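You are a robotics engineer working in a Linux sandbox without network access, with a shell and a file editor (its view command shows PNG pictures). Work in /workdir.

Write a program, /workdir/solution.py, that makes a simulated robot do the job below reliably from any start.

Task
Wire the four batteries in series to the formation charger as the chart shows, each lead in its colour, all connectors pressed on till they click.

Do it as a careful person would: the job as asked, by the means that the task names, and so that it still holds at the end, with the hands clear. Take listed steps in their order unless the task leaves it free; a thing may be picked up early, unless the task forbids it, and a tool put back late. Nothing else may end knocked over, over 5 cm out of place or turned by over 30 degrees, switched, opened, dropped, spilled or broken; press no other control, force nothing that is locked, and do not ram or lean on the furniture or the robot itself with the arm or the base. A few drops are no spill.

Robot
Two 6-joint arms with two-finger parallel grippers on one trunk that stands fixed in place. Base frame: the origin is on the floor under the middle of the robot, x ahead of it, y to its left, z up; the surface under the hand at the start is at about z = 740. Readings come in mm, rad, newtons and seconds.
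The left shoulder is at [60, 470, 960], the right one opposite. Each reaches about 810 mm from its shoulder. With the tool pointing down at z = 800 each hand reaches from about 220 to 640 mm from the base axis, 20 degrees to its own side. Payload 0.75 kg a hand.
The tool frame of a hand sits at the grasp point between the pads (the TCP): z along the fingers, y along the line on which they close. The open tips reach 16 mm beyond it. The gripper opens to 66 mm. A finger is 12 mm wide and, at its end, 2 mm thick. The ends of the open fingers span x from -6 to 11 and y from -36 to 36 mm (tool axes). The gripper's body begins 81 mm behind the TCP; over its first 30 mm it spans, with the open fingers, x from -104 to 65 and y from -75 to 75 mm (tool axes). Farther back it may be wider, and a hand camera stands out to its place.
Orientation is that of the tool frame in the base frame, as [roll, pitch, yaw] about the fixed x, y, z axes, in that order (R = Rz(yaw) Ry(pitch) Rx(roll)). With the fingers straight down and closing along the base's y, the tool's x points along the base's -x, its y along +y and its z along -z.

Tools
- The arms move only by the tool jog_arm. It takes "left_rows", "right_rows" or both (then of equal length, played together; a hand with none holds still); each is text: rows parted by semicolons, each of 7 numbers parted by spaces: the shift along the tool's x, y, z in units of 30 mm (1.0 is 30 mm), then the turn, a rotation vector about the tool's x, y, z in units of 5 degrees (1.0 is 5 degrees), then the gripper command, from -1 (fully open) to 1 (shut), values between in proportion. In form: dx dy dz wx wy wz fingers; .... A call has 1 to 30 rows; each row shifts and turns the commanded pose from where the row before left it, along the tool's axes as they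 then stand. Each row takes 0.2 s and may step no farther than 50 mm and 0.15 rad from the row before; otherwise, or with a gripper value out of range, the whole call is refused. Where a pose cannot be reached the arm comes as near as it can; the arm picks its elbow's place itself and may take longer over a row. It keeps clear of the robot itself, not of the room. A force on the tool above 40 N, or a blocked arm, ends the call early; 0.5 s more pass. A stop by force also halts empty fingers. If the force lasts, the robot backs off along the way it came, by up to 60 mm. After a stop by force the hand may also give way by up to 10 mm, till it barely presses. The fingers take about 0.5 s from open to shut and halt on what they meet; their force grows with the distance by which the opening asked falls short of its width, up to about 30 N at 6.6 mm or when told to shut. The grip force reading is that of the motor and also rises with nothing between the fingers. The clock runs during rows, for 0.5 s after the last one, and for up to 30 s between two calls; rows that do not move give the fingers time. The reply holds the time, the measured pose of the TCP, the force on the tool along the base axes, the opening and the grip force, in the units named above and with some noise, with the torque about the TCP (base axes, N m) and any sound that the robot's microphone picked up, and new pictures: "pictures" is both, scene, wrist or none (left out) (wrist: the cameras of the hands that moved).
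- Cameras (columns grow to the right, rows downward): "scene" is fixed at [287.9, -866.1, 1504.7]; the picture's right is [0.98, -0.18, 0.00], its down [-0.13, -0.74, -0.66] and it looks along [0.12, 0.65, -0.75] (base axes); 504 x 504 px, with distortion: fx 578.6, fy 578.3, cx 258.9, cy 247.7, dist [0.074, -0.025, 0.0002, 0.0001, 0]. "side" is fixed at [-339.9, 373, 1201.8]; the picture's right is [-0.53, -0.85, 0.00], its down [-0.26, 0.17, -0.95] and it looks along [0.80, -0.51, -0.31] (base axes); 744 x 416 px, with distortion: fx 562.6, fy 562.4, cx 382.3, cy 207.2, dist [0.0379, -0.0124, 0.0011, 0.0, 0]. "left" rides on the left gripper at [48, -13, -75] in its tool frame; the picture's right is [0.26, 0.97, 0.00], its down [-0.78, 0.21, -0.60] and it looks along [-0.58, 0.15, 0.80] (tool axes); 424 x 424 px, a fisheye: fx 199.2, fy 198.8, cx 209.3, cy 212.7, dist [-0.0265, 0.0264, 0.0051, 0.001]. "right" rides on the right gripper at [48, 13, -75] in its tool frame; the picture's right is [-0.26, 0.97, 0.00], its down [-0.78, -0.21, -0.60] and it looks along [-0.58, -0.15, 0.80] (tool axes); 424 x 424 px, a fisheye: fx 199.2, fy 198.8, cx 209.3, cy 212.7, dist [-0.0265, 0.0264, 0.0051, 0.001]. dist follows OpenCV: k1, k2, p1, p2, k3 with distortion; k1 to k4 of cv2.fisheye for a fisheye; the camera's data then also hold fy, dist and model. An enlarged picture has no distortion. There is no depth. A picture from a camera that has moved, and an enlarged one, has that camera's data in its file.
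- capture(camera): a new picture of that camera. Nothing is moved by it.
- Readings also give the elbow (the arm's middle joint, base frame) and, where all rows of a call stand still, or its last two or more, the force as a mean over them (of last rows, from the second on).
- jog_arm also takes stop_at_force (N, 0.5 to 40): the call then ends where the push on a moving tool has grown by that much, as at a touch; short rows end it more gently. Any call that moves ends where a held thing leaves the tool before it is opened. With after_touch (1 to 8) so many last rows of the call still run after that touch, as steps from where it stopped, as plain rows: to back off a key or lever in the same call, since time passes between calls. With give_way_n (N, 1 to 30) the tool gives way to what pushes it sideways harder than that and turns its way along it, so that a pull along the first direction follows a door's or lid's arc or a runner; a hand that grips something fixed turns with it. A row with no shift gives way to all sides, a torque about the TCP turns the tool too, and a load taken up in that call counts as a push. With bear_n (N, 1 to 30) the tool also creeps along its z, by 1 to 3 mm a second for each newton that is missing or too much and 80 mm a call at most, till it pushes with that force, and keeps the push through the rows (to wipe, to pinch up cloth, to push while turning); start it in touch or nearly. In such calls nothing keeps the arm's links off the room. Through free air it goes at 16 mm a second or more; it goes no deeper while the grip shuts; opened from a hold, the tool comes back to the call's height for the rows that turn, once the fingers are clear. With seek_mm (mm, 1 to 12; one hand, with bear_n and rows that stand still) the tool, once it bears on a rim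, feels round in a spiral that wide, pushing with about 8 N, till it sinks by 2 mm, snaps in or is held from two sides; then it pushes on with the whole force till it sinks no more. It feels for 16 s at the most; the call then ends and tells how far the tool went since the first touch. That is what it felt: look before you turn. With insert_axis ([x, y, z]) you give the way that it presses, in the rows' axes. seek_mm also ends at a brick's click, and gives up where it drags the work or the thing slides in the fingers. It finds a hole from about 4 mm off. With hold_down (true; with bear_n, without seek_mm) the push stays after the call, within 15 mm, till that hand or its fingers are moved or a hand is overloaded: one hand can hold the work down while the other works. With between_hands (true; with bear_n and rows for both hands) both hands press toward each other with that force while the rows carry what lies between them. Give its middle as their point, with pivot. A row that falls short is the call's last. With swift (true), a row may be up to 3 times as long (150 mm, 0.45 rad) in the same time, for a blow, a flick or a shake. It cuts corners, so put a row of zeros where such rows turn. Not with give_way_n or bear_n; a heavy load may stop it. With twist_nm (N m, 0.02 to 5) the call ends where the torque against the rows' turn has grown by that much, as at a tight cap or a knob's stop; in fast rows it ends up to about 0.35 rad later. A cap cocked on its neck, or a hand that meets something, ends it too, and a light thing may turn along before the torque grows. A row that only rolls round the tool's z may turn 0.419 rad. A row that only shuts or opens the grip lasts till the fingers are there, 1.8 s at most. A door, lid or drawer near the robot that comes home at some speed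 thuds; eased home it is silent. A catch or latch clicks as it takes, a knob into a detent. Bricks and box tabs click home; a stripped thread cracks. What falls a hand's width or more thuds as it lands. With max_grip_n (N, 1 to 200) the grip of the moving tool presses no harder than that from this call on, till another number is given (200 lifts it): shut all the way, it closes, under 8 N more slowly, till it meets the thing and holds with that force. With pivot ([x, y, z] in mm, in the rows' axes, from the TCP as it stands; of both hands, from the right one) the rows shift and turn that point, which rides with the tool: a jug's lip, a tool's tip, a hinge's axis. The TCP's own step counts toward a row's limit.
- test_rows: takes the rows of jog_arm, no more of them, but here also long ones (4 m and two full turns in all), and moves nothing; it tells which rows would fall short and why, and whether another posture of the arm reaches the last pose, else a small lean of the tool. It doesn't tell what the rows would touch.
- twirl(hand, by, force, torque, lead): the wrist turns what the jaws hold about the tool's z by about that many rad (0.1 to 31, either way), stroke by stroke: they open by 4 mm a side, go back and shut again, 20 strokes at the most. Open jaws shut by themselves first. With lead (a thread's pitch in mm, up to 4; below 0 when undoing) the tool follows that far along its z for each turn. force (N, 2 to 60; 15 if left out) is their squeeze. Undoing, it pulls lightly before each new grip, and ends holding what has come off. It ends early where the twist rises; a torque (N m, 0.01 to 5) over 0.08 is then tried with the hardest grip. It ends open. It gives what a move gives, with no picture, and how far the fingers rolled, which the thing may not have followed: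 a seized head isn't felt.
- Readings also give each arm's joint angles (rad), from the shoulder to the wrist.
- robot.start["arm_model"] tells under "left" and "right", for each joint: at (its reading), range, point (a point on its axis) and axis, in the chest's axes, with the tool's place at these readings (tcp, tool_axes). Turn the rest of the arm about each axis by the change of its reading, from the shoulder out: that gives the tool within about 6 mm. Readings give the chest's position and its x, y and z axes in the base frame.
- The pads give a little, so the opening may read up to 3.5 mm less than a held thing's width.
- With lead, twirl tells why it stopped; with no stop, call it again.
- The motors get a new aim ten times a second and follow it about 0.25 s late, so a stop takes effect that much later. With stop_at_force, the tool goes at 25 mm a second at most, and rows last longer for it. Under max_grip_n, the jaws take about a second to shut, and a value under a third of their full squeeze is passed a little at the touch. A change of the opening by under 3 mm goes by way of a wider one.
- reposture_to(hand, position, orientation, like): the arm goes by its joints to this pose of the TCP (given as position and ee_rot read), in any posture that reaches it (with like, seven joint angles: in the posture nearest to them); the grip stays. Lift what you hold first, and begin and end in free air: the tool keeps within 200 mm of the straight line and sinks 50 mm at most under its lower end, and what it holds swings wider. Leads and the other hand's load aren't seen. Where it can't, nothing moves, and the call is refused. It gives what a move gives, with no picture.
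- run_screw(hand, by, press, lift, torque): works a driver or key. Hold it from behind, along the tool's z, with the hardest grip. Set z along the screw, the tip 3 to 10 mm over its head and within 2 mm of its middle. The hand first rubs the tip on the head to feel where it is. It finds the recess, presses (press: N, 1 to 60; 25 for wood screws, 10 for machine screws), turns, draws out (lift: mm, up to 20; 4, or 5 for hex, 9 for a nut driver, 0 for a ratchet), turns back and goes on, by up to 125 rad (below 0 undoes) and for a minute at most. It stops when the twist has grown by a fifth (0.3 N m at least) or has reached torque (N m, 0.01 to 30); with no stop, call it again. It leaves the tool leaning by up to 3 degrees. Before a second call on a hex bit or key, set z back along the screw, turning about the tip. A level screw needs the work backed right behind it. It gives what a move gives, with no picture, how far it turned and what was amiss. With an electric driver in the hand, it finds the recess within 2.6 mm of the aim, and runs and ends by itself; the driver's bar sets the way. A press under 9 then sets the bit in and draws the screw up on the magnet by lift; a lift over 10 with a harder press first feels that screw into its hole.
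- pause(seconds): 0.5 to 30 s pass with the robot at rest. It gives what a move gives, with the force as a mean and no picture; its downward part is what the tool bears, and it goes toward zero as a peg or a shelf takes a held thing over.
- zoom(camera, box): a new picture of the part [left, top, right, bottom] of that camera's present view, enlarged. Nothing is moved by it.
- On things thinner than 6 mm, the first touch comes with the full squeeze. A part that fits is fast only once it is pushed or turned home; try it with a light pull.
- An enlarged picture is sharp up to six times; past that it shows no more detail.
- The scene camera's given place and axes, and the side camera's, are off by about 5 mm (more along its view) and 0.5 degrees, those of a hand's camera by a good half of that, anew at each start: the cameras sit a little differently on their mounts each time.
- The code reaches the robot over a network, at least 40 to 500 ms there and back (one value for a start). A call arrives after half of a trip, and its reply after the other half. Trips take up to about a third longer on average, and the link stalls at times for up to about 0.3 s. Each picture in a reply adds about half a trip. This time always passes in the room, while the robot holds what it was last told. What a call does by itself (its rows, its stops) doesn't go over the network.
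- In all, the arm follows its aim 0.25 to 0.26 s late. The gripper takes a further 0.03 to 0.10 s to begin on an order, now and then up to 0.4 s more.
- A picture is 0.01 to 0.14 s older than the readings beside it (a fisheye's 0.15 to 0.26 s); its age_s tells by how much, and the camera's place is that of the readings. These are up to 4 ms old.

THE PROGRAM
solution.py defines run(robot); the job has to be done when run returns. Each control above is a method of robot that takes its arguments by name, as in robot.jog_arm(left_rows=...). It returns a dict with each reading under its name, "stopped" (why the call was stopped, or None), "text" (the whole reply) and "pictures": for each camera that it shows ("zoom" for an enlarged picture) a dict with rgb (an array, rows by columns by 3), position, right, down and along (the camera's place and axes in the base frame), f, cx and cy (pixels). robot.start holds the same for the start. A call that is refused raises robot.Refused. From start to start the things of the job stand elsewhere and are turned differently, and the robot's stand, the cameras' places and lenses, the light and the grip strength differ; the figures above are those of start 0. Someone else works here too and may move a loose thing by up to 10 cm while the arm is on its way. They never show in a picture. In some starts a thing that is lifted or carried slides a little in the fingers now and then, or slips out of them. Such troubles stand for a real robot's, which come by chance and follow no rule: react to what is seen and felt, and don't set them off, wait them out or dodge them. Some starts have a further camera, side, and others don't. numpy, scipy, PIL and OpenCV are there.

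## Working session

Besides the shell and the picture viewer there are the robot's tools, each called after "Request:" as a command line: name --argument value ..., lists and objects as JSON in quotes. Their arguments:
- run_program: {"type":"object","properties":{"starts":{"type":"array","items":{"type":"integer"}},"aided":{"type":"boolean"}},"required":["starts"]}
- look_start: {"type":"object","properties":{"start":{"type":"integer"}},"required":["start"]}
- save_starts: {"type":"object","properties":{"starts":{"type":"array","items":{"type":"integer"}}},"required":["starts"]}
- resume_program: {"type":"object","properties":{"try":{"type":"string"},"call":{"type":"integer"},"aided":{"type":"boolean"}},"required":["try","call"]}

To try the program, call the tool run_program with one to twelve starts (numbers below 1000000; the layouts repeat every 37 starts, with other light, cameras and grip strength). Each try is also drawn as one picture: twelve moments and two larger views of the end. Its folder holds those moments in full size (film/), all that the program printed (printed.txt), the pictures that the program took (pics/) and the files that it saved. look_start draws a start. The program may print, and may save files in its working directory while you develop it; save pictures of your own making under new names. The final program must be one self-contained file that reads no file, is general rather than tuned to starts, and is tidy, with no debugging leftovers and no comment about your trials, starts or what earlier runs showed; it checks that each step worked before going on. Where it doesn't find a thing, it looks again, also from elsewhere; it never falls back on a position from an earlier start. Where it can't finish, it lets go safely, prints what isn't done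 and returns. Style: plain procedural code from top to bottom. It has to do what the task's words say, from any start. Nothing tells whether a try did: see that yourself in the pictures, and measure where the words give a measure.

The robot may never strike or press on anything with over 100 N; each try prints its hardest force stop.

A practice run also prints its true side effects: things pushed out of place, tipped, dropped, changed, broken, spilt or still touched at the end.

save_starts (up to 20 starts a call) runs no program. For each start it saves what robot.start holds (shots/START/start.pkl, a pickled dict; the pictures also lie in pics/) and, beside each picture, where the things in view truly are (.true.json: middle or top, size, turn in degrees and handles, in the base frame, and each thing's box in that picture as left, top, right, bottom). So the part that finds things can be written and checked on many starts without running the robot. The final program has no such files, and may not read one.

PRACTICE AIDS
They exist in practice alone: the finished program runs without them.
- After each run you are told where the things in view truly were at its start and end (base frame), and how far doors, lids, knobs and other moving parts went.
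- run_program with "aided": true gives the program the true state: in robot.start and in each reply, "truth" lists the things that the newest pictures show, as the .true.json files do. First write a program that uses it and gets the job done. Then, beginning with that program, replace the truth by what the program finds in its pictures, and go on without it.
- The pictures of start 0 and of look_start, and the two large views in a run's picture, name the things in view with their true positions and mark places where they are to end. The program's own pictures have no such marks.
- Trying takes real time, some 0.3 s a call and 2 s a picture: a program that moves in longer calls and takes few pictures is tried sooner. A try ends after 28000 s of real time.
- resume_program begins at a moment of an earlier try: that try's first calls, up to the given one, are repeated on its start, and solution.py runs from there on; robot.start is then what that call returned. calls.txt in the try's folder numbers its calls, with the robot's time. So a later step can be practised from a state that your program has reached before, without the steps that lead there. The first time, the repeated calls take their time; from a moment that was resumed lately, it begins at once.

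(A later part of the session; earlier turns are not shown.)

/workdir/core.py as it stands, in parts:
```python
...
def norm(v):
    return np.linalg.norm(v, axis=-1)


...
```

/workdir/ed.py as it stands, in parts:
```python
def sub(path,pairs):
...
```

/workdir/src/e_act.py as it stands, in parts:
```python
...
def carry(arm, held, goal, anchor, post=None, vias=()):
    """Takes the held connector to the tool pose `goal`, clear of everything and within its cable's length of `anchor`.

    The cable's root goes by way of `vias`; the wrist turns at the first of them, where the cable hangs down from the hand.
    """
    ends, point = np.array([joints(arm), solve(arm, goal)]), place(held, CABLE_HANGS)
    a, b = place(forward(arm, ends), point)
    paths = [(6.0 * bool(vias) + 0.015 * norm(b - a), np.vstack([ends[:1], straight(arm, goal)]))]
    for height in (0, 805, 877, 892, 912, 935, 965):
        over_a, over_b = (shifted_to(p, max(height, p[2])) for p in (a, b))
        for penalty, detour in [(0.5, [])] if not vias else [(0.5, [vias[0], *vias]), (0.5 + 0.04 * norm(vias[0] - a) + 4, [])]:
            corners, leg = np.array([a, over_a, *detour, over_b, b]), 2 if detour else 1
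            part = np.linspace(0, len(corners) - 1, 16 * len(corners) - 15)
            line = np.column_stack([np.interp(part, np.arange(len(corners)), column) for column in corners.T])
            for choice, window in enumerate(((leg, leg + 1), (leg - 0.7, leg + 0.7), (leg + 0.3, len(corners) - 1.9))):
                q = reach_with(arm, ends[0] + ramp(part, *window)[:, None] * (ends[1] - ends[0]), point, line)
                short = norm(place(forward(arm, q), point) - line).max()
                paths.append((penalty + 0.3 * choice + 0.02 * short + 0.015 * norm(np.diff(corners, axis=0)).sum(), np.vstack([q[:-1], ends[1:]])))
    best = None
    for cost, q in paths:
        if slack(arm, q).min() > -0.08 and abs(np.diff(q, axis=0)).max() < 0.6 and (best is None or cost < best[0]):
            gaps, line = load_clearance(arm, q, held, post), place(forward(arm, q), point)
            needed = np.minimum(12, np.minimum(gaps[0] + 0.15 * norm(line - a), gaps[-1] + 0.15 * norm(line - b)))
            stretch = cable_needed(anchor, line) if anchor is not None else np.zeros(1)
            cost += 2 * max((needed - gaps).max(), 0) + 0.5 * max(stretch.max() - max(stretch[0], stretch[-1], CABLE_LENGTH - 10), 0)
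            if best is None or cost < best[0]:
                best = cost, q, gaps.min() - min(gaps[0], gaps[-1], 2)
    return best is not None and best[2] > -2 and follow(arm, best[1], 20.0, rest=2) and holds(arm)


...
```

```bash
cd /workdir && cat src/b_air.py src/b_cal.py
```

```text
# ---------------------------------------------------------------- keeping clear

def finger_points(opening, margin=0.0):
    """Points on the fingers' surfaces in the tool's frame, by finger, by depth behind the tip and round the section."""
    side, depth, across, outward = combinations([-1, 1], FINGER_DEPTHS, [0, 0.5, 1], [0, 1])
    back, front = -2.2 - 0.32 * depth - margin, 8 + 0.18 * depth + np.interp(depth, [55, 68], [0, 7]) + margin
    inner, outer = opening / 2 + 0.08 * depth - margin, opening / 2 + 2.3 + 0.38 * depth + margin
    return np.column_stack([back + across * (front - back), side * (inner + outward * (outer - inner)), 16 - depth + margin * (depth == 0)])


def body_balls(arm):
    """Balls (x, y, z, radius) that cover the gripper's rail, motor and cameras, in the tool's frame."""
    rail = [(x, y, -98, 18) for x in (-10, 10) for y in range(-60, 61, 20)]
    roots = [(x, y, -72, 16) for x in (-10, 10) for y in (-40, -20, 20, 40)]
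    big_camera = [(x, y, z, 23) for x, z in ((-108, -127), (-78, -146), (-50, -150)) for y in (-10, 10)]
    return np.array(rail + roots + big_camera + [(54, 14 * arm.side, -83, 15), (0, 0, -135, 42), (0, 0, -185, 50)], float)


def box_distance(points, low, high):
    out = np.maximum(np.subtract(low, points), np.subtract(points, high))
    return norm(np.maximum(out, 0)) + np.minimum(out.max(-1), 0)


def pillar_distance(points, x, y, radius, top):
    out = np.stack([np.hypot(points[..., 0] - x, points[..., 1] - y) - radius, points[..., 2] - top], -1)
    return norm(np.maximum(out, 0)) + np.minimum(out.max(-1), 0)


def rod_distance(points, a, b, radius):
    part = np.clip((points - a) @ (b - a) / max((b - a) @ (b - a), 1e-6), 0, 1)
    return norm(points - a - part[..., None] * (b - a)) - radius


def fixture_distance(points):
    """How far points are from the tray, the batteries and the charger."""
    return np.min([box_distance(place(inverse(world.fixture), points), low, high) for low, high in BLOCKS], axis=0)


def room_distance(points, spare=None, posts=True):
    """How far points are from all that stands fast; the post named `spare` doesn't count."""
    distances = [points[..., 2] - TABLE, box_distance(points, (-400, -900, 0), (195, 900, 838))]
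    distances += [pillar_distance(points, *arm.shoulder[:2], 95, 1000) for arm in world.arms]
    if world.fixture is not None:
        local = place(inverse(world.fixture), points)
        distances += [box_distance(local, low, high) for low, high in BLOCKS + NEIGHBOURS]
        for name, (x, y) in POSTS.items() if posts else ():
            distances.append(pillar_distance(local, x, y, 12.5, POST_FOOT + 0.5))
            if name != spare:
                distances.append(pillar_distance(local, x, y, *((14, POST_FOOT + 35) if name in world.plugged else (6, POST_TOP))))
    if world.chart is not None:
        local = place(inverse(world.chart), points)
        board = 0.94 * local[..., 0] - 0.34 * (local[..., 2] - TABLE)
        distances.append(np.maximum(box_distance(local, (0, -world.chart_width, 0), (210, world.chart_width, 1012)), -board))
    return np.min(distances, axis=0)


def loose_distance(points, spare=None):
    """How far points are from the connectors that lie about, but for `spare`."""
    distances = [np.full(points.shape[:-1], 500.0)]
    for other in world.loose:
        if other is not spare:
            distances += [rod_distance(points, *place(other.pose, [(0, 0, 7), (0, 0, 26)]), 13),
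                          rod_distance(points, *place(other.pose, [(0, 0, 20), (18, 0, 20)]), 4)]
    return np.min(distances, axis=0)


def body_clearance(arm, q, post=None, spare=None):
    """The least gap between the room and the gripper's body or the forearm."""
    elbow, wrist, T = chain(arm, q)
    balls = body_balls(arm)
    forearm = wrist[..., None, :] + np.linspace(0.15, 0.75, 4)[:, None] * (elbow - wrist)[..., None, :]
    points = np.concatenate([place(T, balls[:, :3]), forearm], -2)
    gaps = np.minimum(room_distance(points, post), loose_distance(points, spare))
    return (gaps - np.append(balls[:, 3], [42] * 4)).min(-1)


def finger_clearance(T, opening, post=None, spare=None):
    points = place(T, finger_points(opening))
    return np.minimum(room_distance(points, post), loose_distance(points, spare)).min(-1)


def clearance(arm, q):
    """The least gap between the room and the arm."""
    tips = place(forward(arm, q), finger_points(arm.opening)[1::6])
    return np.minimum(body_clearance(arm, q), np.minimum(room_distance(tips), loose_distance(tips)).min(-1) - 5)


def between(corners):
    """A joint path through these joint angles, in small steps."""
    return np.vstack([np.linspace(a, b, int(abs(b - a).max() / 0.04) + 2) for a, b in zip(corners, corners[1:])])


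def travel(arm, goal, room=45.0):
    """Takes the empty hand to these joint angles, as high over everything as needed."""
    start, best = joints(arm), None
    for lift in (0, 0.1, 0.2, 0.35, 0.5, 0.7):
        rise = np.array([0, -lift, 0, 0, 0, 0])
        path = between([start, np.maximum(start + rise, JOINT_LOW), np.maximum(goal + rise, JOINT_LOW), goal])
        gaps, tips = clearance(arm, path), forward(arm, path)[:, :3, 3]
        needed = np.minimum(room, np.minimum(gaps[0] + 0.3 * norm(tips - tips[0]), gaps[-1] + 0.3 * norm(tips - tips[-1])))
        lack = (needed - gaps).max()
        if best is None or lack < best[0] - 1:
            best = lack, path, gaps.min() - min(gaps[0], gaps[-1], 10)
        if lack < 3:
            break
    return best[2] > -3 and follow(arm, best[1], 45.0, rest=2)


def park(arm):
    arm.parked = arm.parked or travel(arm, solve(arm, pose(arm.shoulder + (260, 0, 110), DOWN)))


def make_way(arm):
    """Parks the other arm."""
    park(world.arms[arm is world.arms[0]])


def vantage_points(arm, target, distances, room=30.0):
    """Joint angles from which the hand's camera has `target` in free view, and the lines of sight."""
    heading, tilt, roll, distance = combinations(np.radians(np.arange(0, 360, 20)), np.radians([-40, -25, -12, 0, 15, 30, 45]),
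                                                 np.radians([-35, -18, 0, 18, 35]), distances)
    R = turn(2, heading) @ turn(1, -tilt) @ turn(0, roll) @ DOWN
    sight = R @ unit(np.array([-0.24, -0.08 * arm.side, 0.97]))
    q = solve(arm, pose(target - R @ arm.mount[:3, 3] - distance[:, None] * sight, R))
    good = (slack(arm, q) > 0.08) & (q[:, 4] > 0.45) & (sight[:, 2] < -0.55) & (abs(q[:, 3]) < 1.3)
    good[good] = clearance(arm, q[good]) > room
    return q[good], sight[good]


# ---------------------------------------------------------------- calibration

def find_caps(view):
    """The middles of the yellow spots that are as large as a vent cap."""
    rgb = view.rgb.astype(np.float32)
    yellow = np.minimum(rgb[..., 0], rgb[..., 1]) - rgb[..., 2]
    peak = cv2.dilate(cv2.GaussianBlur(yellow, (0, 0), 0.8), np.ones((9, 9)))
    mask = (yellow > 0.15 * (rgb.max(2) + 10)) & (yellow > 25) & (yellow > 0.55 * peak)
    _, _, stats, uv = cv2.connectedComponentsWithStats(mask.astype(np.uint8), connectivity=4)
    uv, area = uv[1:], stats[1:, 4]
    steep = np.clip(-rays(view, uv)[:, 2], 0.01, 1)
    distance = (view.pose[2, 3] - CAPS[0, 2]) / steep
    expected = (133 * steep + 39 * np.sqrt(1 - steep ** 2)) * (view.focal[0] / distance) ** 2
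    return uv[(steep > 0.4) & (area > 6) & (area > 0.55 * expected) & (area < 1.9 * expected)]


def match_caps(view, reach):
    """Pairs the yellow spots with the pattern of caps, within `reach` of where it is expected."""
    uv = find_caps(view)
    if len(uv) < 12:
        return None
    frame = pose() if world.fixture is None else world.fixture
    spots = place(inverse(frame), on_level(view, uv, CAPS[0, 2]))[:, :2]
    tree = cKDTree(spots)
    scale, angle, spot, cap = combinations(np.linspace(0.88, 1.12, 5), np.radians(np.arange(-24, 25, 3)), np.arange(len(uv)), [0, 6, 12, 18])
    R = turn(2, angle)[:, :2, :2] * scale[:, None, None]
    guesses = (CAPS[None, :, :2] - CAPS[cap, None, :2]) @ np.swapaxes(R, 1, 2) + spots[spot, None]
    guesses = guesses[norm(guesses.mean(1)) < reach]
    if not len(guesses):
        return None
    distance, nearest = tree.query(guesses)
    best = None
    for k in np.argsort(-np.clip(1 - (distance / 7) ** 2, 0, 1).sum(1))[:40:4]:
        good, partner, x = distance[k] < 7, nearest[k], np.zeros(6)
        caps = place(frame, np.column_stack([CAPS[:, :2] + guesses[k].mean(0), CAPS[:, 2]]))
        middle = caps.mean(0)
        for tolerance in (5, 3, 2):
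            if good.sum() < 8:
                break
            x = least_squares(lambda x: np.append(project(view, middle + place(nudge(x), caps[good] - middle)) - uv[partner[good]],
                                                  x / (100, 100, 50, 0.3, 0.3, 1)), x, loss='soft_l1').x
            moved = middle + place(nudge(x), caps - middle)
            miss, partner = cKDTree(rays(view, uv)).query(unit(moved - view.pose[:3, 3]))
            good = miss * norm(moved - view.pose[:3, 3]) < tolerance
        else:
            if best is None or good.sum() > len(best.marks):
                best = Record(view=view, marks=CAPS[good], uv=uv[partner[good]], middle=moved.mean(0), caps=True)
    return best if best is not None and len(best.marks) >= 12 else None


def match_posts(view):
    """Finds the bright tops of the posts near where they are expected."""
    across = np.arange(-13, 13.1, 0.25)
    patch, hand = np.column_stack(combinations(across, across, [POST_TOP])), hand_mask(view)
    radius = norm(patch[:, :2]).reshape(len(across), -1)[24:-24, 24:-24]
    disc, ring = ramp(radius, 5.0, 4.4), ramp(radius, 7.0, 6.5) - ramp(radius, 5.0, 4.4)
    pattern = (disc / disc.sum() - 0.5 * ring / ring.sum()).astype(np.float32)
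    marks, uv = [], []
    for x, y in POSTS.values():
        points = place(world.fixture, patch + (x, y, 0))
        way, at = points.mean(0) - view.pose[:3, 3], project(view, points)
        if way[2] < -0.6 * norm(way) and norm(way) < 270 and sample(hand, at, 255).mean() < 20:
            score = cv2.matchTemplate(sample(view.rgb, at).min(1).reshape(len(across), -1).astype(np.float32), pattern, cv2.TM_CCORR)
            off = (np.array(np.unravel_index(score.argmax(), score.shape)) - 24) / 4
            if abs(off).max() < 5.5 and score.max() > 70:
                marks.append((x, y, POST_TOP))
                uv.append(project(view, place(world.fixture, np.append(off + (x, y), POST_TOP))))
    return Record(view=view, marks=np.array(marks), uv=np.array(uv), caps=False) if marks else None


def calibrate():
    """Fits the joints' offsets, the cameras' mounts, the tray's place and the caps' seeming height to all marks seen so far."""
    spread = np.concatenate([np.tile([0.04] * 6 + [2.0, 2.0, 3.0] + [0.005] * 3, 2), [300, 300, 0.02, 1.5]])
    prior = np.concatenate([np.zeros(24), world.matches[0].middle[:2], [0, 0]])

    def misses(x):
        for arm, part in zip(world.arms, (x[:12], x[12:24])):
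            arm.offset, arm.mount_error = part[:6].copy(), part[6:].copy()
        world.fixture = pose((x[24], x[25], 0), turn(2, x[26]))
        for match in world.matches:
            aim_view(match.view)
            match.miss = project(match.view, place(world.fixture, match.marks + match.caps * x[27] * UP)) - match.uv
        return np.concatenate([match.miss.ravel() / (0.65 if match.caps else 0.4) for match in world.matches] + [(x - prior) / spread])

    rough = least_squares(misses, prior, x_scale=spread, method='lm').x
    misses(least_squares(misses, rough, x_scale=spread, loss='soft_l1', max_nfev=12).x)
    errors = [np.median(norm(match.miss)) * match.caps for match in world.matches]
    if len(errors) > 4 and max(errors) > 1.3 + 2 * np.median(errors):
        del world.matches[np.argmax(errors)]
        calibrate()


def sight_fixture(arm, reach):
    """Takes a picture and, if it shows the caps, improves the calibration with it."""
    view = capture(arm)
    match = match_caps(view, reach)
    if match is not None:
        world.matches.append(match)
        calibrate()
    return view, match is not None


def find_fixture():
    """Looks over the table from several places till the caps are found."""
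    left, right = world.arms
    for arm, x, y, heading in ((right, 400, -150, 0.3), (left, 400, 60, -0.3), (right, 450, -280, 0.3), (right, 350, -50, 0.5),
                               (left, 450, 200, -0.3), (right, 480, -120, 0.6), (left, 450, -20, -0.7)):
        travel(arm, solve(arm, pose((x, y, 1000), turn(2, heading) @ turn(1, -0.1) @ DOWN)))
        if sight_fixture(arm, 2000)[1]:
            world.chart, world.chart_width = world.fixture @ pose((150, 0, 0)), 400.0
            return arm
        park(arm)
    return None


def varied_postures(arm, spot, distances, count):
    """Postures that differ as much as they can, from which the hand's camera looks down on a spot of the tray's frame."""
    q, sight = vantage_points(arm, place(world.fixture, (*spot, POST_FOOT)), distances, room=55)
    good = (sight[:, 2] < max(-0.85, np.percentile(sight[:, 2], 40))) & (abs(q[:, 5]) < 2.4)
    q, sight = q[good], sight[good]
    scaled = q * (3, 2, 2, 1, 1.5, 0.6)
    chosen = [np.argmin(sight[:, 2] + 0.3 * abs(q[:, 3]) + 0.3 * abs(q[:, 5]))]
    while len(chosen) < count:
        chosen.append(norm(scaled[:, None] - scaled[chosen]).min(1).argmax())
    return list(q[chosen])


def calibrate_arm(arm):
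    """Calibrates an arm on the caps, then more finely on the posts; gives the pictures, or None if too few show the caps."""
    postures = varied_postures(arm, (0, -25 * arm.side), [190, 240], 14)
    views, found = [], 0
    for q in postures[:1] + sorted(postures[1:7], key=lambda q: q[5]) + postures[7:]:
        if found < 7 and travel(arm, q, 60):
            view, seen = sight_fixture(arm, 70 if found < 3 else 25)
            views.append(view)
            found += seen
    if found < 4:
        return None
    for q in sorted(varied_postures(arm, (0, 190 if arm.name == 'left' else -90), [150, 190], 3), key=lambda q: -q[5]):
        if travel(arm, q, 60):
            views.append(capture(arm))
    for view in views:
        aim_view(view)
    world.matches += filter(None, map(match_posts, views))
    calibrate()
    return views
```

```bash
cd /workdir && cat src/hooks.py src/dev.py fake.py r6.py lg.sh vis.py ed.py; cat fixes.json
```

```text
LIMIT=2500
_run=run
TRUTH={}
def fmt(x):
    if isinstance(x,np.ndarray) and x.shape==(4,4): return 'T'+str(x[:3,3].round(1))
    if isinstance(x,Record): return getattr(x,'name',None) or (desc(x.pose) if hasattr(x,'pose') else '')
    if isinstance(x,(list,tuple)): return ''
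    return str(x)
def loc(p): return place(inverse(world.fixture),p)
def desc(T):
    m=loc(place(T,(0,0,16.5)))
    return f"({m[0]:.1f},{m[1]:.1f},{m[2]:.1f}) tilt {np.degrees(np.arccos(np.clip(T[2,2],-1,1))):.0f} top@{np.degrees(np.arctan2(T[1,2],T[0,2])):.0f} boot@{np.degrees(np.arctan2(T[1,0],T[0,0])):.0f}/{np.degrees(np.arcsin(T[2,0])):.0f}"
def gdesc(G):
    H=inverse(G); p=place(G,PINCH); z=G[:3,2]
    return f"lean {np.degrees(np.arctan2(G[2,0],-G[2,2])):.0f} s {p[2]:.1f} off {np.hypot(*p[:2]):.1f} around {np.degrees(np.arctan2(-G[0,1],G[1,1])):.0f}"
def truth(p):
    if not TRUTH.get('t'): return ''
    o=np.append(np.round((world.fixture[:2,3]-(25,0))/50)*50+(25,0),0)
    t=min(TRUTH['t'],key=lambda t:norm(t['centre']-o-loc(p)))
    return f"| true {t['centre']-o} err {(loc(p)-(t['centre']-o)).round(1)} tilt {t['tilt']} yaw {t['yaw']}"
def log(*a): print(f"[{world.reply['time']:.0f}s #{NC[0]}]",*a)
NC=[0]; SAVED=[]
def hook(name,after):
    f=globals()[name]
    def g(*a,**k):
        t0=time.process_time(); r=f(*a,**k); dt=time.process_time()-t0
        m=after(r,*a,**k)
        if m is not None: log(name,m,f'cpu {dt:.0f}' if dt>4 else '')
        return r
    globals()[name]=g
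def keep(tag,*x):
    m=world.matches; world.matches=[]; o=[a.optics for a in world.arms]
    for a in world.arms: a.optics=a.optics and Record(**{**vars(slim(a.optics)),'rgb':np.zeros((424,424,0))})
    save(f'{NC[0]:04d}_{tag}.pkl',*x,TRUTH.get('t')); world.matches=m
    for a,v in zip(world.arms,o): a.optics=v
LAST={}
def slim(v):
    w=Record(**vars(v))
    for k in('maps','hand','reach','bare','gaps'): vars(w).pop(k,None)
    return w
def a_obs(r,col):
    return col+''.join(f"\n      {c.colour[:3]} {desc(c.pose)} flaw {c.flaw:.2f} -> {None if c.partner is None else (loc(c.partner.middle)[:2].round(),round(float(c.sureness),1),c.cable is not None)}" for c in world.loose)
hook('observe',a_obs)
def a_find(r,views,col): keep('find_'+col,[slim(v) for v in views])
hook('pair_up',a_find)
hook('best_option',lambda o,l,c:f'NONE of {len(c)}' if o is None else f"{o.cost:.2f}+{o.rest:.2f} {o.arm.name} {loc(o.connector.middle)[:2].round()} {o.post} {gdesc(o.grasp)} {'' if o.direct else 'MOVE'} anchor {loc(o.anchor)[:2].round()}")
def a_insp(r,arm,t,*a): LAST['insp']=LAST.get('insp',[])+r
hook('inspect',a_insp)
def a_ex(r,arm,c):
    V=LAST.pop('insp',[]); keep('exam',[slim(v) for v in V],c.colour,c.middle); return f"{r} {desc(c.pose)} flaw {c.flaw:.2f} views {len(V)} {truth(c.middle)}"
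hook('examine',a_ex)
def a_cu(r,*a): LAST['cu']=r
hook('close_up',a_cu)
def a_ll(r,arm,c):
    keep('last',slim(LAST['cu']),c.colour,c.pose); return 'gone' if r is None else f"{(place(r,(0,0,16.5))-c.middle).round(1)}"
hook('last_look',a_ll)
hook('grip',lambda r,arm,o,*a:f"{o} -> {r}" if o==0 else None)
def a_pick(r,arm,c,g):
    LAST['held']=r; return 'FAILED' if r is None else gdesc(inverse(r))+f" q {joints(arm).round(2)}"
hook('take',a_pick)
hook('lift',lambda r,arm:None if r else 'FAILED')
hook('lay',lambda r,arm,held,l,p,s,spot:f"{r} from {loc(s)[:2].round()} to {loc(spot)[:2].round()} root at {loc(place(tool(arm)@held,CABLE_HANGS)).round()}")
hook('check_posts',lambda r:str(list(world.plugged)))
hook('plug',lambda r,arm,held,l,p,a:p+' '+('OFF' if p not in world.plugged else 'CLICKED' if world.plugged[p].clicked else 'UNCLICKED'))
hook('replug',lambda r,l,e:'done '+e.post)
hook('resting_poses',lambda r,arm,held,*a:desc(r[0]@held) if r else 'NONE')
def a_ih(r,arm,col,h):
    LAST['held']=r; keep('hand',slim(LAST['cu']),col,h,r); T=tool(arm)@r
    return f"{gdesc(inverse(r))} mouth moved {(r[:3,3]-h[:3,3]).round(1)} now {desc(T)} {truth(place(T,(0,0,16.5)))}"
hook('look_in_hand',a_ih)
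hook('carry',lambda r,arm,h,*a:None if r else f"FAILED w {world.reply[arm.name+'_width']}")
TR=[]
def traced(name):
    f=globals()[name]
    def g(arm,*a):
        global send
        s0=send; L=[]; post=a[0] if isinstance(a[0],str) else LAST.get('post'); LAST['post']=post; held=LAST['held']
        def send(arm,aims,rest=1):
            r=s0(arm,aims,rest); e=loc((tool(arm)@held)[:3,3] if name!='press_top' else place(tool(arm),(2.9,0,16)))-(*POSTS[post],0); f=world.reply.get(arm.name+'_mean force')
            L.append(f"({e[0]:.1f},{e[1]:.1f},{e[2]:.1f}"+(f"|{f[2]:.0f}" if f is not None else '')+f"{'*' if world.reply.get('heard') else ''})"); return r
        pre=''
        if name=='lower_on_post':
            c0=world.clicks
            T=tool(arm)@held; m=place(T,(0,0,16.5))
            if TRUTH.get('t'): close_up(arm,m,32)
            pre=f"q {joints(arm).round(2)} {desc(T)} {truth(m)}\n      "
        try: r=f(arm,*a)
        finally: send=s0
        if name=='lower_on_post':
            T=tool(arm)@held; L.append(f" END {(loc(T[:3,3])-(*POSTS[post],0)).round(1)} {'CLICK' if world.clicks>c0 else ''} {LAST.get('seek')}")
        log(name,post,'FAILED' if r is None and name=='lower_on_post' else '',pre+''.join(L)); return r
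    globals()[name]=g
for n in('lower_on_post','bear_down','press_top'): traced(n)
hook('resume',lambda r,arm:LAST.get('text') if world.matches else None)
_send=send
def send(arm,aims,rest=1):
    r=_send(arm,aims,rest)
    if len(aims): LAST['text']=f"lead {((arm.aim-arm.read)*1e3).round()} q {arm.read.round(2)}"
    return r
hook('set_down',lambda r,*a:'done')
hook('travel',lambda r,*a:None if r else 'FAILED')
hook('find_chart',lambda r,*a:f"{loc(world.chart[:3,3]).round()} {world.chart_width} fixture {world.fixture[:2,3].round(1)} res {np.mean([norm(m.miss).mean() for m in world.matches]):.2f} n {len(world.matches)}")
class Rb:
    def __init__(s,robot): s.robot=robot; s.start=robot.start
    def __getattr__(s,k):
        if k=='Refused': return s.robot.Refused
        def f(**kw):
            if world.reply and world.reply['time']>LIMIT: raise TimeoutError
            r=getattr(s.robot,k)(**kw); NC[0]+=1
            if 'seek_mm' in kw: LAST['seek']=str(r['stopped']).split('):')[-1].split('; the comm')[0][:40]+str([l.split(':')[1] for l in r['text'].split('\n') if 'first touch' in l])
            if r.get('truth') and r.get('pictures'): TRUTH['t']=[t for t in r['truth'] if 'connector' in t['name']] or TRUTH.get('t')
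            if world.reply and 'seek_mm' not in kw and (r.get('stopped') or (r.get('heard') and 'snap' not in str(r['heard']))): log('!!',k,r.get('stopped'),r.get('heard'))
            return r
        return f
def run(robot):
    import sys,traceback; sys.stdout=open('log.txt','w',buffering=1)
    try: _run(Rb(robot))
    except Exception: print(traceback.format_exc())
    log('END',sum(getattr(e,'clicked',0) for e in world.plugged.values()),'clicked; cpu',round(time.process_time()))
import os,re,pickle,time
np.set_printoptions(precision=2,suppress=True,linewidth=200)
def startno():
    m=re.search(r'start(\d+)',os.getcwd()); return int(m.group(1)) if m else 0
DOWN=np.diag([-1.,1,-1])
def ori(yaw,tilt,roll=0): return turn(2,np.radians(yaw))@turn(1,-np.radians(tilt))@turn(0,np.radians(roll))@DOWN
def boot(robot):
    world.robot=robot; world.arms=[new_arm(h,robot.start) for h in('left','right')]; world.matches=[]; world.fixture=None
    note(robot.start)
    for a in world.arms: resume(a)
def cons(r,col=''): return [t for t in r['truth'] if t['name'].endswith(col+' connector')]
def cal(robot,which=('right','left')):
    boot(robot)
    for a in world.arms: park(a)
    first=find_fixture(); V=[]
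    for a in sorted(world.arms,key=lambda a:a is not first):
        if a.name in which: V+=calibrate_arm(a)
        park(a)
    for a in world.arms: print(a.name,np.degrees(a.offset).round(1),a.mount_error[:3].round(1),[(len(m.marks),round(float(np.sqrt((m.miss**2).mean())),2)) for m in world.matches if m.view.arm is a])
    print('fixture',world.fixture[:2,3],np.degrees(world.fixture[1,0]).round(2),world.reply['time'])
    return V
def save(name,*x):
    w=dict(vars(world)); w['robot']=None; w['reply']={k:v for k,v in w['reply'].items() if k!='pictures'}
    pickle.dump((w,*x),open(name,'wb'))
def restore(name,robot=None):
    w,*x=pickle.load(open(name,'rb')); vars(world).update(w); world.robot=robot
    return x
import sys,json,pickle,traceback
exec(open('core.py').read()); exec(open('src/z_run.py').read()); exec(open('src/dev.py').read())
def truth_of(s):
    T={}
    for f in('scene','left','right','side'):
        try: L=json.load(open(f'shots/{s}/pics/000_{f}.true.json'))['things']
        except: continue
        for t in L: T[(t['name'],tuple(t['centre']))]=t
    return list(T.values())
FIXES=json.load(open('fixes.json'))
SIM=Record()
def setup(s,seed=0):
    start=pickle.load(open(f'shots/{s}/start.pkl','rb')); world.arms=[new_arm(h,start) for h in('left','right')]
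    world.plugged={}; world.failed_grasps=[]; world.tried=[]; world.clicks=world.pops=0; world.loose=[]; world.reply={'time':0,'left_width':66,'right_width':66}
    for a in world.arms: a.read=a.aim=solve(a,pose(a.shoulder+(260,0,110),DOWN)); a.parked=True
    world.fixture=pose((*FIXES[str(s)],0)); T=truth_of(s); ch=([t for t in T if 'chart' in t['name']]+[dict(centre=world.fixture[:3,3]+(330,50,0),yaw=-90)])[0]
    world.chart=pose((*ch['centre'][:2],0),turn(2,np.radians(ch['yaw']+90)))@pose((-96,0,0)); world.chart_width=235
    SIM.rng=np.random.default_rng(seed+s); SIM.con=[]; SIM.held=None; SIM.gap=99
    L=[]
    for f in('scene','left','right','side'):
        try: A=json.load(open(f'shots/{s}/pics/000_{f}.true.json'))['things']
        except: continue
        for k,t in enumerate(A):
            P=A[k+1:k+3]
            if 'lead' in t['name'] and len(P)==2 and all('connector' in p['name'] for p in P) and P[0]['centre'] not in [l['centre'] for l in L]: L+=P
    for t in L:
        R=turn(2,np.radians(t['yaw']))@turn(0,np.radians(t['tilt'])*SIM.rng.choice([-1,1]))
        P=pose(t['centre'],R)@pose((0,0,-16.5)); SIM.con.append(connector_at(P,t['name'].split()[0],flaw=.1,sureness=99,on=None))
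    for k,c in enumerate(SIM.con): c.mate=SIM.con[k^1]
    for l in LINKS: l.spots=None; l.setbacks=0
def setp(c,P): c.pose=P; c.middle=place(P,(0,0,16.5))
FAULT=float(os.environ.get('FAULT',0))
def send(arm,aims,rest=1):
    arm.parked=False
    if len(aims):
        assert np.isfinite(aims).all()
        arm.aim=aims[-1]; arm.read=arm.aim-sag(arm,arm.aim)-arm.way*arm.play-arm.lead; world.reply['time']+=0.2*len(aims); SIM.path=np.array(aims)
    world.reply['time']+=.7+.2*rest
    if arm.opening==0 and SIM.held is None and not len(aims):
        c=min(SIM.con,key=lambda c:norm(c.middle-tool(arm)[:3,3])); SIM.held=c,inverse(tool(arm))@c.pose,arm; world.reply[arm.name+'_width']=21; c.on=None
    elif SIM.held and SIM.held[2] is arm:
        c,H,_=SIM.held; setp(c,tool(arm)@H)
        if arm.opening>0: SIM.held=None; world.reply[arm.name+'_width']=arm.opening
    return True
def resume(arm): arm.lead=np.zeros(6)
def observe(col):
    world.loose=[c for c in SIM.con if c.on is None]
    for c in world.loose: c.partner=world.plugged[c.mate.on] if c.mate.on else c.mate
    return [c for c in world.loose if c.colour==col and SIM.rng.random()>=FAULT]
def examine(arm,c): make_way(arm); return SIM.rng.random()>=FAULT
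def last_look(arm,c): return c.pose
def look_in_hand(arm,col,h): return h
def check_posts(): pass
def lower_on_post(arm,post,heading,held):
    if SIM.rng.random()<FAULT: return None
    T=seat_pose(post,heading)@inverse(held); glide(arm,T); SIM.held[0].on=post; return T
def bear_down(*a): world.clicks+=SIM.rng.random()>=max(.3,2*FAULT)**(1 if FAULT or len(a[2])<5 else 9)
_lay=lay
def lay(arm,held,link,post,source,spot):
    r=_lay(arm,held,link,post,source,spot); P=place(forward(arm,SIM.path-sag(arm,SIM.path[0]))@held,CABLE_HANGS)
    hi=P[P[:,2]>P[:,2].max()-25]
    SIM.info=f"{r} {loc(source)[:2].round()}->{loc(spot)[:2].round()} top {P[:,2].max():.0f} near src {norm((hi-source)[:,:2]).min():.0f} end off {norm(P[-1]-spot-225*UP):.0f} rows {len(P)}"
    if r:
        p=SIM.held[0].mate; w=unit((seat_pose(post,0)[:3,3]-spot)[:2]); s=spot+np.append(w*SIM.rng.uniform(0,20)+SIM.rng.normal(size=2)*8,0)
        top=SIM.rng.uniform(-np.pi,np.pi); R=turn(2,top)@turn(1,np.pi/2); side=np.sign(R[:2,1]@w)
        setp(p,pose(s,R@turn(2,np.pi-side*SIM.rng.uniform(0,1.8)))@pose((0,0,-16.5)))
    return r
h=open('src/hooks.py').read(); exec(h[:h.index('def keep')]); 
OUT=[]
def log(*a): OUT.append(' '.join(map(str,a)))
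hook('best_option',lambda o,l,c:'NONE' if o is None else f"{o.cost:.2f}+{o.rest:.2f} {o.arm.name} {desc(o.connector.pose)} {o.post} {gdesc(o.grasp)} {'' if o.direct else 'MOVE'}" if len(c)==1 and not (OUT and OUT[-1].startswith('best')) else None)
hook('lay',lambda r,*a:SIM.info); hook('replug',lambda r,*a:'REPLUG'); hook('resting_poses',lambda r,arm,held,*a:desc(r[0]@held) if r else 'FAILED')
hook('carry',lambda r,*a,**k:None if r else 'FAILED'); hook('travel',lambda r,*a:None if r else 'FAILED'); hook('take',lambda r,*a:'FAILED' if r is None else None); hook('plug',lambda r,a,h,l,p,x:p+(f" boot {np.degrees(np.arctan2(*world.plugged[p].pose[1::-1,0])):.0f}" if p in world.plugged else ' FAILED')); hook('glide',lambda r,*a,**k:None if r else 'FAILED')
if __name__=='__main__':
  for s in map(int,sys.argv[2:]):
    setup(s); OUT.clear(); t0=time.time()
    if len(SIM.con)<10: print(s,'only',len(SIM.con)); continue
    try:
        observe('blue')
        for link in sorted(LINKS[:2], key=lambda link: covering(link, [other for other in world.loose if other.colour != link.colour]))+LINKS[2:]: wire(link)
    except Exception: OUT.append(traceback.format_exc())
    n=sum(map(done,LINKS))
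    print('==',s,FIXES[str(s)],'done',n,'moves',sum('resting' in o for o in OUT),'replugs',sum('REPLUG' in o for o in OUT),'fails',sum('FAILED' in o for o in OUT),f'{time.time()-t0:.0f}s',flush=True)
    if sys.argv[1]=='v' or (sys.argv[1]=='f' and (n<5 or any('FAILED' in o for o in OUT))): print('\n'.join(OUT),flush=True)
import sys; sys.argv=['x','q']
__name__='x'; exec(open('fake.py').read())
for s in (27,11,0):
    setup(s); print(s,FIXES[str(s)],loc(world.chart[:3,3]).round())
    world.plugged['C-']=1; top=place(seat_pose('C-',0),(0,0,20))
    S=np.array([(x,y,751) for x,y in((0,-185),(20,-200),(60,-185),(60,-200),(60,-215),(100,-190),(100,-210),(130,-170),(130,-195),(165,-165))],float); W=place(world.fixture,S)
    P=prospects(world.arms[1],W,'D+'); print(' '*24,' '.join(f'{h:3.0f}' for h in np.degrees(HEADINGS[::2])))
    for a,n,c,p in zip(S,cable_needed(top,W),spot_costs(W),P): print(f'{a[0]:4.0f} {a[1]:4.0f} need {n:3.0f} {c:4.2f}',' '.join(f'{v:3.1f}' for v in p))
#!/bin/bash
# compact log: lg.sh run start [from] [to]
awk -v a=${3:-0} -v b=${4:-99999} '/^\[[0-9]+s/{t=substr($1,2)+0} t>=a&&t<=b' runs/$1_start$2/log.txt | sed -e 's/it sank and bears again, or is held fro/sank/' -e 's/ off 0.0//' -e 's/ cpu [0-9]*$//'
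exec(open('/workdir/core.py').read()); exec(open('/workdir/src/dev.py').read())
from mont import mont
import glob
def draw(view,poses,cols=((0,255,0),(255,255,0),(255,0,255)),gain=1.0):
    im=np.clip(255*(view.rgb/255.)**(1/gain),0,255).astype(np.uint8).copy(); a=np.linspace(0,2*np.pi,25)
    for T,c in zip(poses,list(cols)*9):
        if T is None: continue
        for z,r in((0,11),(0,6),(33,11)):
            cv2.polylines(im,[project(view,place(T,np.column_stack([r*np.cos(a),r*np.sin(a),z+0*a]))).round().astype(np.int32)],False,c,1)
        cv2.polylines(im,[project(view,place(T,[(11,0,20),(21,0,20)])).round().astype(np.int32)],False,c,2)
    return im
def sub(path,pairs):
    s=open(path).read()
    for a,b in pairs:
        if isinstance(a,tuple):
            i=s.index(a[0]); j=s.index(a[1],i) if a[1] else len(s); s=s[:i]+b+s[j:]
        else:
            assert s.count(a)==1,(path,a,s.count(a)); s=s.replace(a,b)
    open(path,'w').write(s)
{"0": [425, -150], "1": [475, 0], "2": [425, -150], "3": [475, 0], "4": [525, -50], "5": [525, -100], "6": [425, 0], "7": [475, -100], "8": [425, 0], "9": [425, -200], "10": [475, -100], "11": [525, -100], "12": [525, -100], "13": [525, -100], "14": [475, -100], "15": [425, -200], "16": [425, 0], "17": [475, -200], "18": [425, -100], "19": [425, -200], "20": [425, -100], "21": [475, -100], "22": [475, -150], "23": [475, -100], "24": [475, -150], "25": [425, -100], "26": [475, 0], "27": [525, 0], "28": [475, -100], "29": [475, -100], "30": [475, 0], "31": [425, -100], "32": [425, -150], "33": [525, -150], "34": [475, -50], "35": [475, -50], "36": [525, -100]}
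```

```bash
cd /workdir && python3 - <<'E'
from ed import sub
sub('src/e_act.py',[("paths = [(6.0 * bool(vias) + 0.015","paths = [(34.0 * bool(vias) + 0.015"),
("(0.5 + 0.04 * norm(vias[0] - a) + 4, [])]","(30.0, [])]")])
E
./build.sh; OMP_NUM_THREADS=1 python3 r6.py 2>&1 | head -40; (OMP_NUM_THREADS=1 python3 fake.py v 0 > /tmp/f0.txt & OMP_NUM_THREADS=1 python3 fake.py v 27 > /tmp/f27.txt; wait; cat /tmp/f0.txt /tmp/f27.txt)
```

```text
27 [525, 0] [234.  50.   0.]
                           0  15  30  45  60  75  90 105 120 135 150 165 180 195 210 225 240 255 270 285 300 315 330 345
   0 -185 need 216 1.13 5.0 5.0 5.0 5.0 5.0 5.0 5.0 5.0 5.0 5.0 5.0 4.8 4.4 3.9 3.0 2.1 1.2 0.6 0.5 0.6 1.1 2.3 3.6 4.6
  20 -200 need 207 0.52 5.0 5.0 5.0 5.0 5.0 5.0 5.0 5.0 5.0 5.0 5.0 4.6 4.1 3.5 2.7 1.9 1.1 0.6 0.5 1.0 2.2 3.5 4.6 5.0
  60 -185 need 194 1.13 5.0 5.0 5.0 5.0 5.0 5.0 5.0 5.0 5.0 5.0 5.0 5.0 5.0 4.6 3.5 2.2 1.0 0.6 1.1 2.2 3.6 4.6 5.0 5.0
  60 -200 need 202 0.52 5.0 5.0 5.0 5.0 5.0 5.0 5.0 5.0 5.0 5.0 5.0 5.0 5.0 4.6 3.5 2.2 1.0 0.6 1.1 2.2 3.5 4.6 5.0 5.0
  60 -215 need 213 0.15 5.0 5.0 5.0 5.0 5.0 5.0 5.0 5.0 5.0 5.0 5.0 4.6 4.0 3.4 2.5 1.8 1.0 0.6 1.0 2.2 3.5 4.6 5.0 5.0
 100 -190 need 196 0.89 5.0 5.0 5.0 5.0 5.0 5.0 5.0 5.0 5.0 5.0 5.0 5.0 4.7 3.8 2.5 1.3 0.7 1.1 2.2 3.6 4.6 5.0 5.0 5.0
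 100 -210 need 213 0.24 5.0 5.0 5.0 5.0 5.0 5.0 5.0 5.0 5.0 5.0 5.0 4.6 3.7 2.5 1.4 0.8 0.6 1.1 2.2 3.5 4.6 5.0 5.0 5.0
 130 -170 need 181 0.66 5.0 5.0 5.0 5.0 5.0 5.0 5.0 5.0 5.0 5.0 5.0 5.0 5.0 4.6 3.5 2.2 1.6 2.2 3.5 4.6 5.0 5.0 5.0 5.0
 130 -195 need 200 0.28 5.0 5.0 5.0 5.0 5.0 5.0 5.0 5.0 5.0 5.0 5.0 5.0 4.6 3.6 2.3 1.1 1.1 2.2 3.5 4.6 5.0 5.0 5.0 5.0
 165 -165 need 192 0.00 5.0 5.0 5.0 5.0 5.0 5.0 5.0 5.0 5.0 5.0 5.0 5.0 5.0 4.6 3.5 2.7 2.7 3.5 4.6 5.0 5.0 5.0 5.0 5.0
11 [525, -100] [234.  50.   0.]
                           0  15  30  45  60  75  90 105 120 135 150 165 180 195 210 225 240 255 270 285 300 315 330 345
   0 -185 need 216 1.13 4.6 5.0 5.0 5.0 5.0 5.0 5.0 5.0 5.0 5.0 5.0 4.8 4.2 3.2 2.0 1.2 0.7 0.5 0.5 0.5 0.6 1.1 2.3 3.6
  20 -200 need 207 0.52 5.0 5.0 5.0 5.0 5.0 5.0 5.0 5.0 5.0 5.0 5.0 5.0 4.6 3.6 2.3 1.2 0.6 0.5 0.5 0.5 1.1 2.2 3.5 4.6
  60 -185 need 194 1.13 5.0 5.0 5.0 5.0 5.0 5.0 5.0 5.0 5.0 5.0 5.0 5.0 4.7 3.7 2.5 1.3 0.6 0.5 0.6 1.2 2.4 3.6 4.6 5.0
  60 -200 need 202 0.52 5.0 5.0 5.0 5.0 5.0 5.0 5.0 5.0 5.0 5.0 5.0 5.0 4.6 3.6 2.3 1.1 0.6 0.5 0.6 1.2 2.3 3.6 4.6 5.0
  60 -215 need 213 0.15 5.0 5.0 5.0 5.0 5.0 5.0 5.0 5.0 5.0 5.0 5.0 4.7 3.9 2.7 1.6 0.9 0.6 0.5 0.6 1.1 2.3 3.6 4.6 5.0
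 100 -190 need 196 0.89 5.0 5.0 5.0 5.0 5.0 5.0 5.0 5.0 5.0 5.0 5.0 5.0 4.6 3.6 2.3 1.1 0.6 1.0 2.1 3.5 4.6 5.0 5.0 5.0
 100 -210 need 213 0.24 5.0 5.0 5.0 5.0 5.0 5.0 5.0 5.0 5.0 5.0 5.0 4.7 3.9 2.6 1.5 0.7 0.5 1.0 2.1 3.5 4.6 5.0 5.0 5.0
 130 -170 need 181 0.66 5.0 5.0 5.0 5.0 5.0 5.0 5.0 5.0 5.0 5.0 5.0 5.0 5.0 4.6 3.5 2.1 1.4 2.1 3.4 4.6 5.0 5.0 5.0 5.0
 130 -195 need 200 0.28 5.0 5.0 5.0 5.0 5.0 5.0 5.0 5.0 5.0 5.0 5.0 4.7 3.9 2.7 1.5 0.7 1.0 2.1 3.4 4.6 5.0 5.0 5.0 5.0
 165 -165 need 192 0.00 5.0 5.0 5.0 5.0 5.0 5.0 5.0 5.0 5.0 5.0 5.0 5.0 5.0 4.5 3.4 2.5 2.5 3.4 4.6 5.0 5.0 5.0 5.0 5.0
0 [425, -150] [213.  49.   0.]
                           0  15  30  45  60  75  90 105 120 135 150 165 180 195 210 225 240 255 270 285 300 315 330 345
   0 -185 need 216 1.13 3.8 4.7 5.0 5.0 5.0 5.0 5.0 5.0 5.0 5.0 5.0 5.0 4.6 3.7 2.4 1.3 0.7 0.6 0.5 0.4 0.4 0.5 1.2 2.5
  20 -200 need 207 0.52 2.4 3.7 4.7 5.0 5.0 5.0 5.0 5.0 5.0 5.0 5.0 5.0 4.6 3.6 2.4 1.3 0.7 0.5 0.5 0.4 0.4 0.4 0.5 1.1
  60 -185 need 194 1.13 3.6 4.6 5.0 5.0 5.0 5.0 5.0 5.0 5.0 5.0 5.0 5.0 4.7 3.8 2.6 1.4 0.7 0.5 0.4 0.4 0.4 0.5 1.1 2.3
  60 -200 need 202 0.52 2.2 3.5 4.6 5.0 5.0 5.0 5.0 5.0 5.0 5.0 5.0 5.0 4.6 3.6 2.4 1.2 0.7 0.5 0.4 0.4 0.4 0.5 0.5 1.1
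  60 -215 need 213 0.15 1.1 2.2 3.5 4.6 5.0 5.0 5.0 5.0 5.0 5.0 5.0 5.0 4.6 3.6 2.3 1.2 0.6 0.5 0.4 0.4 0.4 0.5 0.5 0.6
 100 -190 need 196 0.89 3.8 4.7 5.0 5.0 5.0 5.0 5.0 5.0 5.0 5.0 5.0 5.0 4.6 3.6 2.4 1.2 0.6 0.5 0.4 0.5 0.5 0.8 1.5 2.6
 100 -210 need 213 0.24 3.7 4.3 4.1 4.0 4.1 4.7 5.0 5.0 5.0 5.0 5.0 5.0 4.6 3.6 2.3 1.1 0.6 0.5 0.4 0.5 0.5 0.7 1.3 2.4
 130 -170 need 181 0.66 5.0 5.0 5.0 5.0 5.0 5.0 5.0 5.0 5.0 5.0 5.0 5.0 5.0 4.6 3.5 2.2 1.0 0.5 0.5 0.6 1.1 2.3 3.6 4.6
 130 -195 need 200 0.28 5.0 5.0 5.0 5.0 5.0 5.0 5.0 5.0 5.0 5.0 5.0 5.0 4.6 3.6 2.3 1.1 0.6 0.5 0.5 0.5 1.1 2.3 3.6 4.6
 165 -165 need 192 0.00 5.0 5.0 5.0 5.0 5.0 5.0 5.0 5.0 5.0 5.0 5.0 5.0 5.0 4.6 3.5 2.1 1.0 0.5 0.6 1.2 2.4 3.7 4.6 5.0
== 0 [425, -150] done 5 moves 0 replugs 0 fails 0 85s
best_option 0.14+1.35 left (13.0,382.0,756.0) tilt 0 top@0 boot@63/0 charger+ lean 0 s 11.0 off 0.0 around -158  cpu 5
lay True [115. 205.]->[-103.  385.] top 1173 near src 1 end off 4 rows 48 
plug charger+ boot 112 
best_option 2.73+0.00 left (-98.7,350.6,751.0) tilt 90 top@-168 boot@-78/15 A+ lean 63 s 30.2 off 0.0 around 75  
plug A+ boot 60 
best_option 0.21+2.28 left (80.0,476.0,756.0) tilt 0 top@0 boot@8/0 charger- lean 12 s 11.0 off 0.0 around -8  
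lay True [ 42. 330.]->[ 57. 385.] top 1055 near src 2 end off 7 rows 33 
plug charger- boot 68 
best_option 1.63+0.00 left (51.3,370.0,751.0) tilt 90 top@67 boot@-23/23 D- lean 44 s 30.2 off 0.0 around -67  
plug D- boot 150 
best_option 0.10+1.27 right (74.0,-415.0,756.0) tilt 0 top@0 boot@-162/0 C- lean 0 s 11.0 off 0.0 around 158  
lay True [-139. -389.]->[ 167. -185.] top 1044 near src 1 end off 7 rows 48 
plug C- boot -53 
best_option 1.37+0.00 right (165.2,-182.0,751.0) tilt 90 top@-98 boot@172/26 D+ lean 44 s 30.2 off 0.0 around -60  
plug D+ boot -8 
best_option 0.10+1.46 right (54.0,-229.0,756.0) tilt 0 top@0 boot@169/0 B+ lean 0 s 11.0 off 0.0 around -173  cpu 4
lay True [-151. -273.]->[-123. -215.] top 1045 near src 0 end off 6 rows 30 
plug B+ boot -128 
best_option 1.81+0.00 right (-116.6,-206.1,751.0) tilt 90 top@-108 boot@-18/-7 A- lean -51 s 30.2 off 0.0 around -90  
plug A- boot -135 
best_option 0.14+0.54 right (64.0,-281.0,756.0) tilt 0 top@0 boot@91/0 C+ lean 0 s 11.0 off 0.0 around -165  cpu 5
lay True [-141. -329.]->[  57. -295.] top 1048 near src 1 end off 5 rows 53 
plug C+ boot -98 
best_option 1.76+0.00 right (73.5,-278.3,751.0) tilt 90 top@103 boot@13/47 B- lean 70 s 30.2 off 0.0 around -38  
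plug B- boot -15 
== 27 [525, 0] done 4 moves 8 replugs 3 fails 0 68s
best_option 0.32+2.19 left (64.0,416.0,756.0) tilt 0 top@0 boot@-92/0 charger- lean -12 s 11.0 off 0.0 around -158  
lay True [-142.  372.]->[-23. 375.] top 1045 near src 1 end off 9 rows 45 
plug charger- boot 112 
best_option 1.84+0.00 left (-28.7,353.2,751.0) tilt 90 top@147 boot@-123/59 D- lean 44 s 30.2 off 0.0 around 38  
plug D- boot 135 
best_option 0.11+1.02 left (54.0,361.0,756.0) tilt 0 top@0 boot@128/0 charger+ lean 12 s 11.0 off 0.0 around -0  cpu 5
lay True [-151.  317.]->[-103.  385.] top 1045 near src 1 end off 8 rows 26 
plug charger+ boot 112 
best_option 1.41+0.00 left (-91.3,351.7,751.0) tilt 90 top@140 boot@-130/-10 A+ lean 70 s 8.0 off 0.0 around 112  
plug A+ boot 105 
best_option 0.45+3.39 right (54.0,-229.0,756.0) tilt 0 top@0 boot@-98/0 C- lean 35 s 11.0 off 0.0 around -15  
lay True [-152. -274.]->[  57. -215.] top 1051 near src 1 end off 9 rows 36 
plug C- boot -98 
best_option 3.86+0.00 right (55.1,-202.1,751.0) tilt 90 top@105 boot@15/3 D+ lean -90 s 5.5 off 0.0 around 82 MOVE 
resting_poses (167.0,-165.0,761.0) tilt 130 top@-135 boot@130/-6 
best_option 4.81+0.00 right (166.8,-164.9,760.9) tilt 130 top@-135 boot@130/-6 D+ lean 80 s 5.5 off 0.0 around -98 MOVE 
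resting_poses (167.0,-165.0,759.8) tilt 120 top@-135 boot@131/-6 
best_option 5.54+0.00 right (166.9,-165.1,759.6) tilt 120 top@-135 boot@131/-6 D+ lean 70 s 5.5 off 0.0 around -98 MOVE 
resting_poses (167.0,-165.0,759.8) tilt 120 top@-135 boot@131/-6 
best_option 6.24+0.00 right (166.9,-165.1,759.5) tilt 120 top@-135 boot@131/-6 D+ lean 70 s 5.5 off 0.0 around -98 MOVE 
resting_poses (167.0,-165.0,759.8) tilt 120 top@-135 boot@131/-6 
best_option 0.42+4.25 right (62.0,-36.0,846.5) tilt 0 top@0 boot@-98/0 C- lean 35 s 11.0 off 0.0 around -15  
lay True [ 167. -165.]->[ 137. -205.] top 1181 near src 18 end off 3 rows 30 
plug C- boot -98 
replug REPLUG 
best_option 4.16+0.00 right (139.5,-174.1,751.0) tilt 90 top@59 boot@149/37 D+ lean -125 s 8.0 off 0.0 around -128 MOVE 
resting_poses (167.0,-165.0,754.4) tilt 85 top@45 boot@139/37 
best_option 4.91+0.00 right (166.9,-165.1,754.1) tilt 85 top@45 boot@139/37 D+ lean -125 s 8.0 off 0.0 around -128 MOVE 
resting_poses (167.0,-165.0,754.4) tilt 85 top@45 boot@139/37 
best_option 5.61+0.00 right (166.9,-165.1,754.1) tilt 85 top@45 boot@139/37 D+ lean -125 s 8.0 off 0.0 around -128 MOVE 
resting_poses (167.0,-165.0,754.4) tilt 85 top@45 boot@139/37 
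best_option 6.31+0.00 right (166.9,-165.1,754.0) tilt 85 top@45 boot@139/37 D+ lean -125 s 8.0 off 0.0 around -128 MOVE 
resting_poses (167.0,-165.0,754.4) tilt 85 top@45 boot@139/37 
best_option 0.38+4.64 right (62.0,-36.0,846.5) tilt 0 top@0 boot@-98/0 C- lean 35 s 11.0 off 0.0 around -15  
lay True [ 167. -165.]->[  97. -215.] top 1195 near src 18 end off 12 rows 32 
plug C- boot -98 
replug REPLUG 
best_option 0.38+5.14 right (62.0,-36.0,846.5) tilt 0 top@0 boot@-98/0 C- lean 35 s 11.0 off 0.0 around -15  
lay True [  97. -215.]->[  97. -215.] top 1199 near src 4 end off 14 rows 27 
plug C- boot -98 
replug REPLUG 
best_option 0.16+0.79 right (53.0,-339.0,756.0) tilt 0 top@0 boot@135/0 B+ lean -12 s 11.0 off 0.0 around 158  
lay True [-151. -383.]->[-123. -215.] top 1067 near src 8 end off 12 rows 38 
plug B+ boot -128 
best_option 1.66+0.00 right (-123.1,-196.6,751.0) tilt 90 top@-177 boot@93/-2 A- lean 70 s 5.5 off 0.0 around -90  
plug A- boot -83 
best_option 0.70+0.89 right (-43.0,-184.0,756.0) tilt 0 top@0 boot@-169/0 B- lean 0 s 30.2 off 0.0 around 53  
lay True [  82. -172.]->[-113. -285.] top 1084 near src 3 end off 17 rows 37 
plug B- boot -112 
best_option 1.67+0.00 right (-120.9,-249.9,751.0) tilt 90 top@18 boot@108/10 C+ lean -57 s 30.2 off 0.0 around -98  
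plug C+ boot -173 
```

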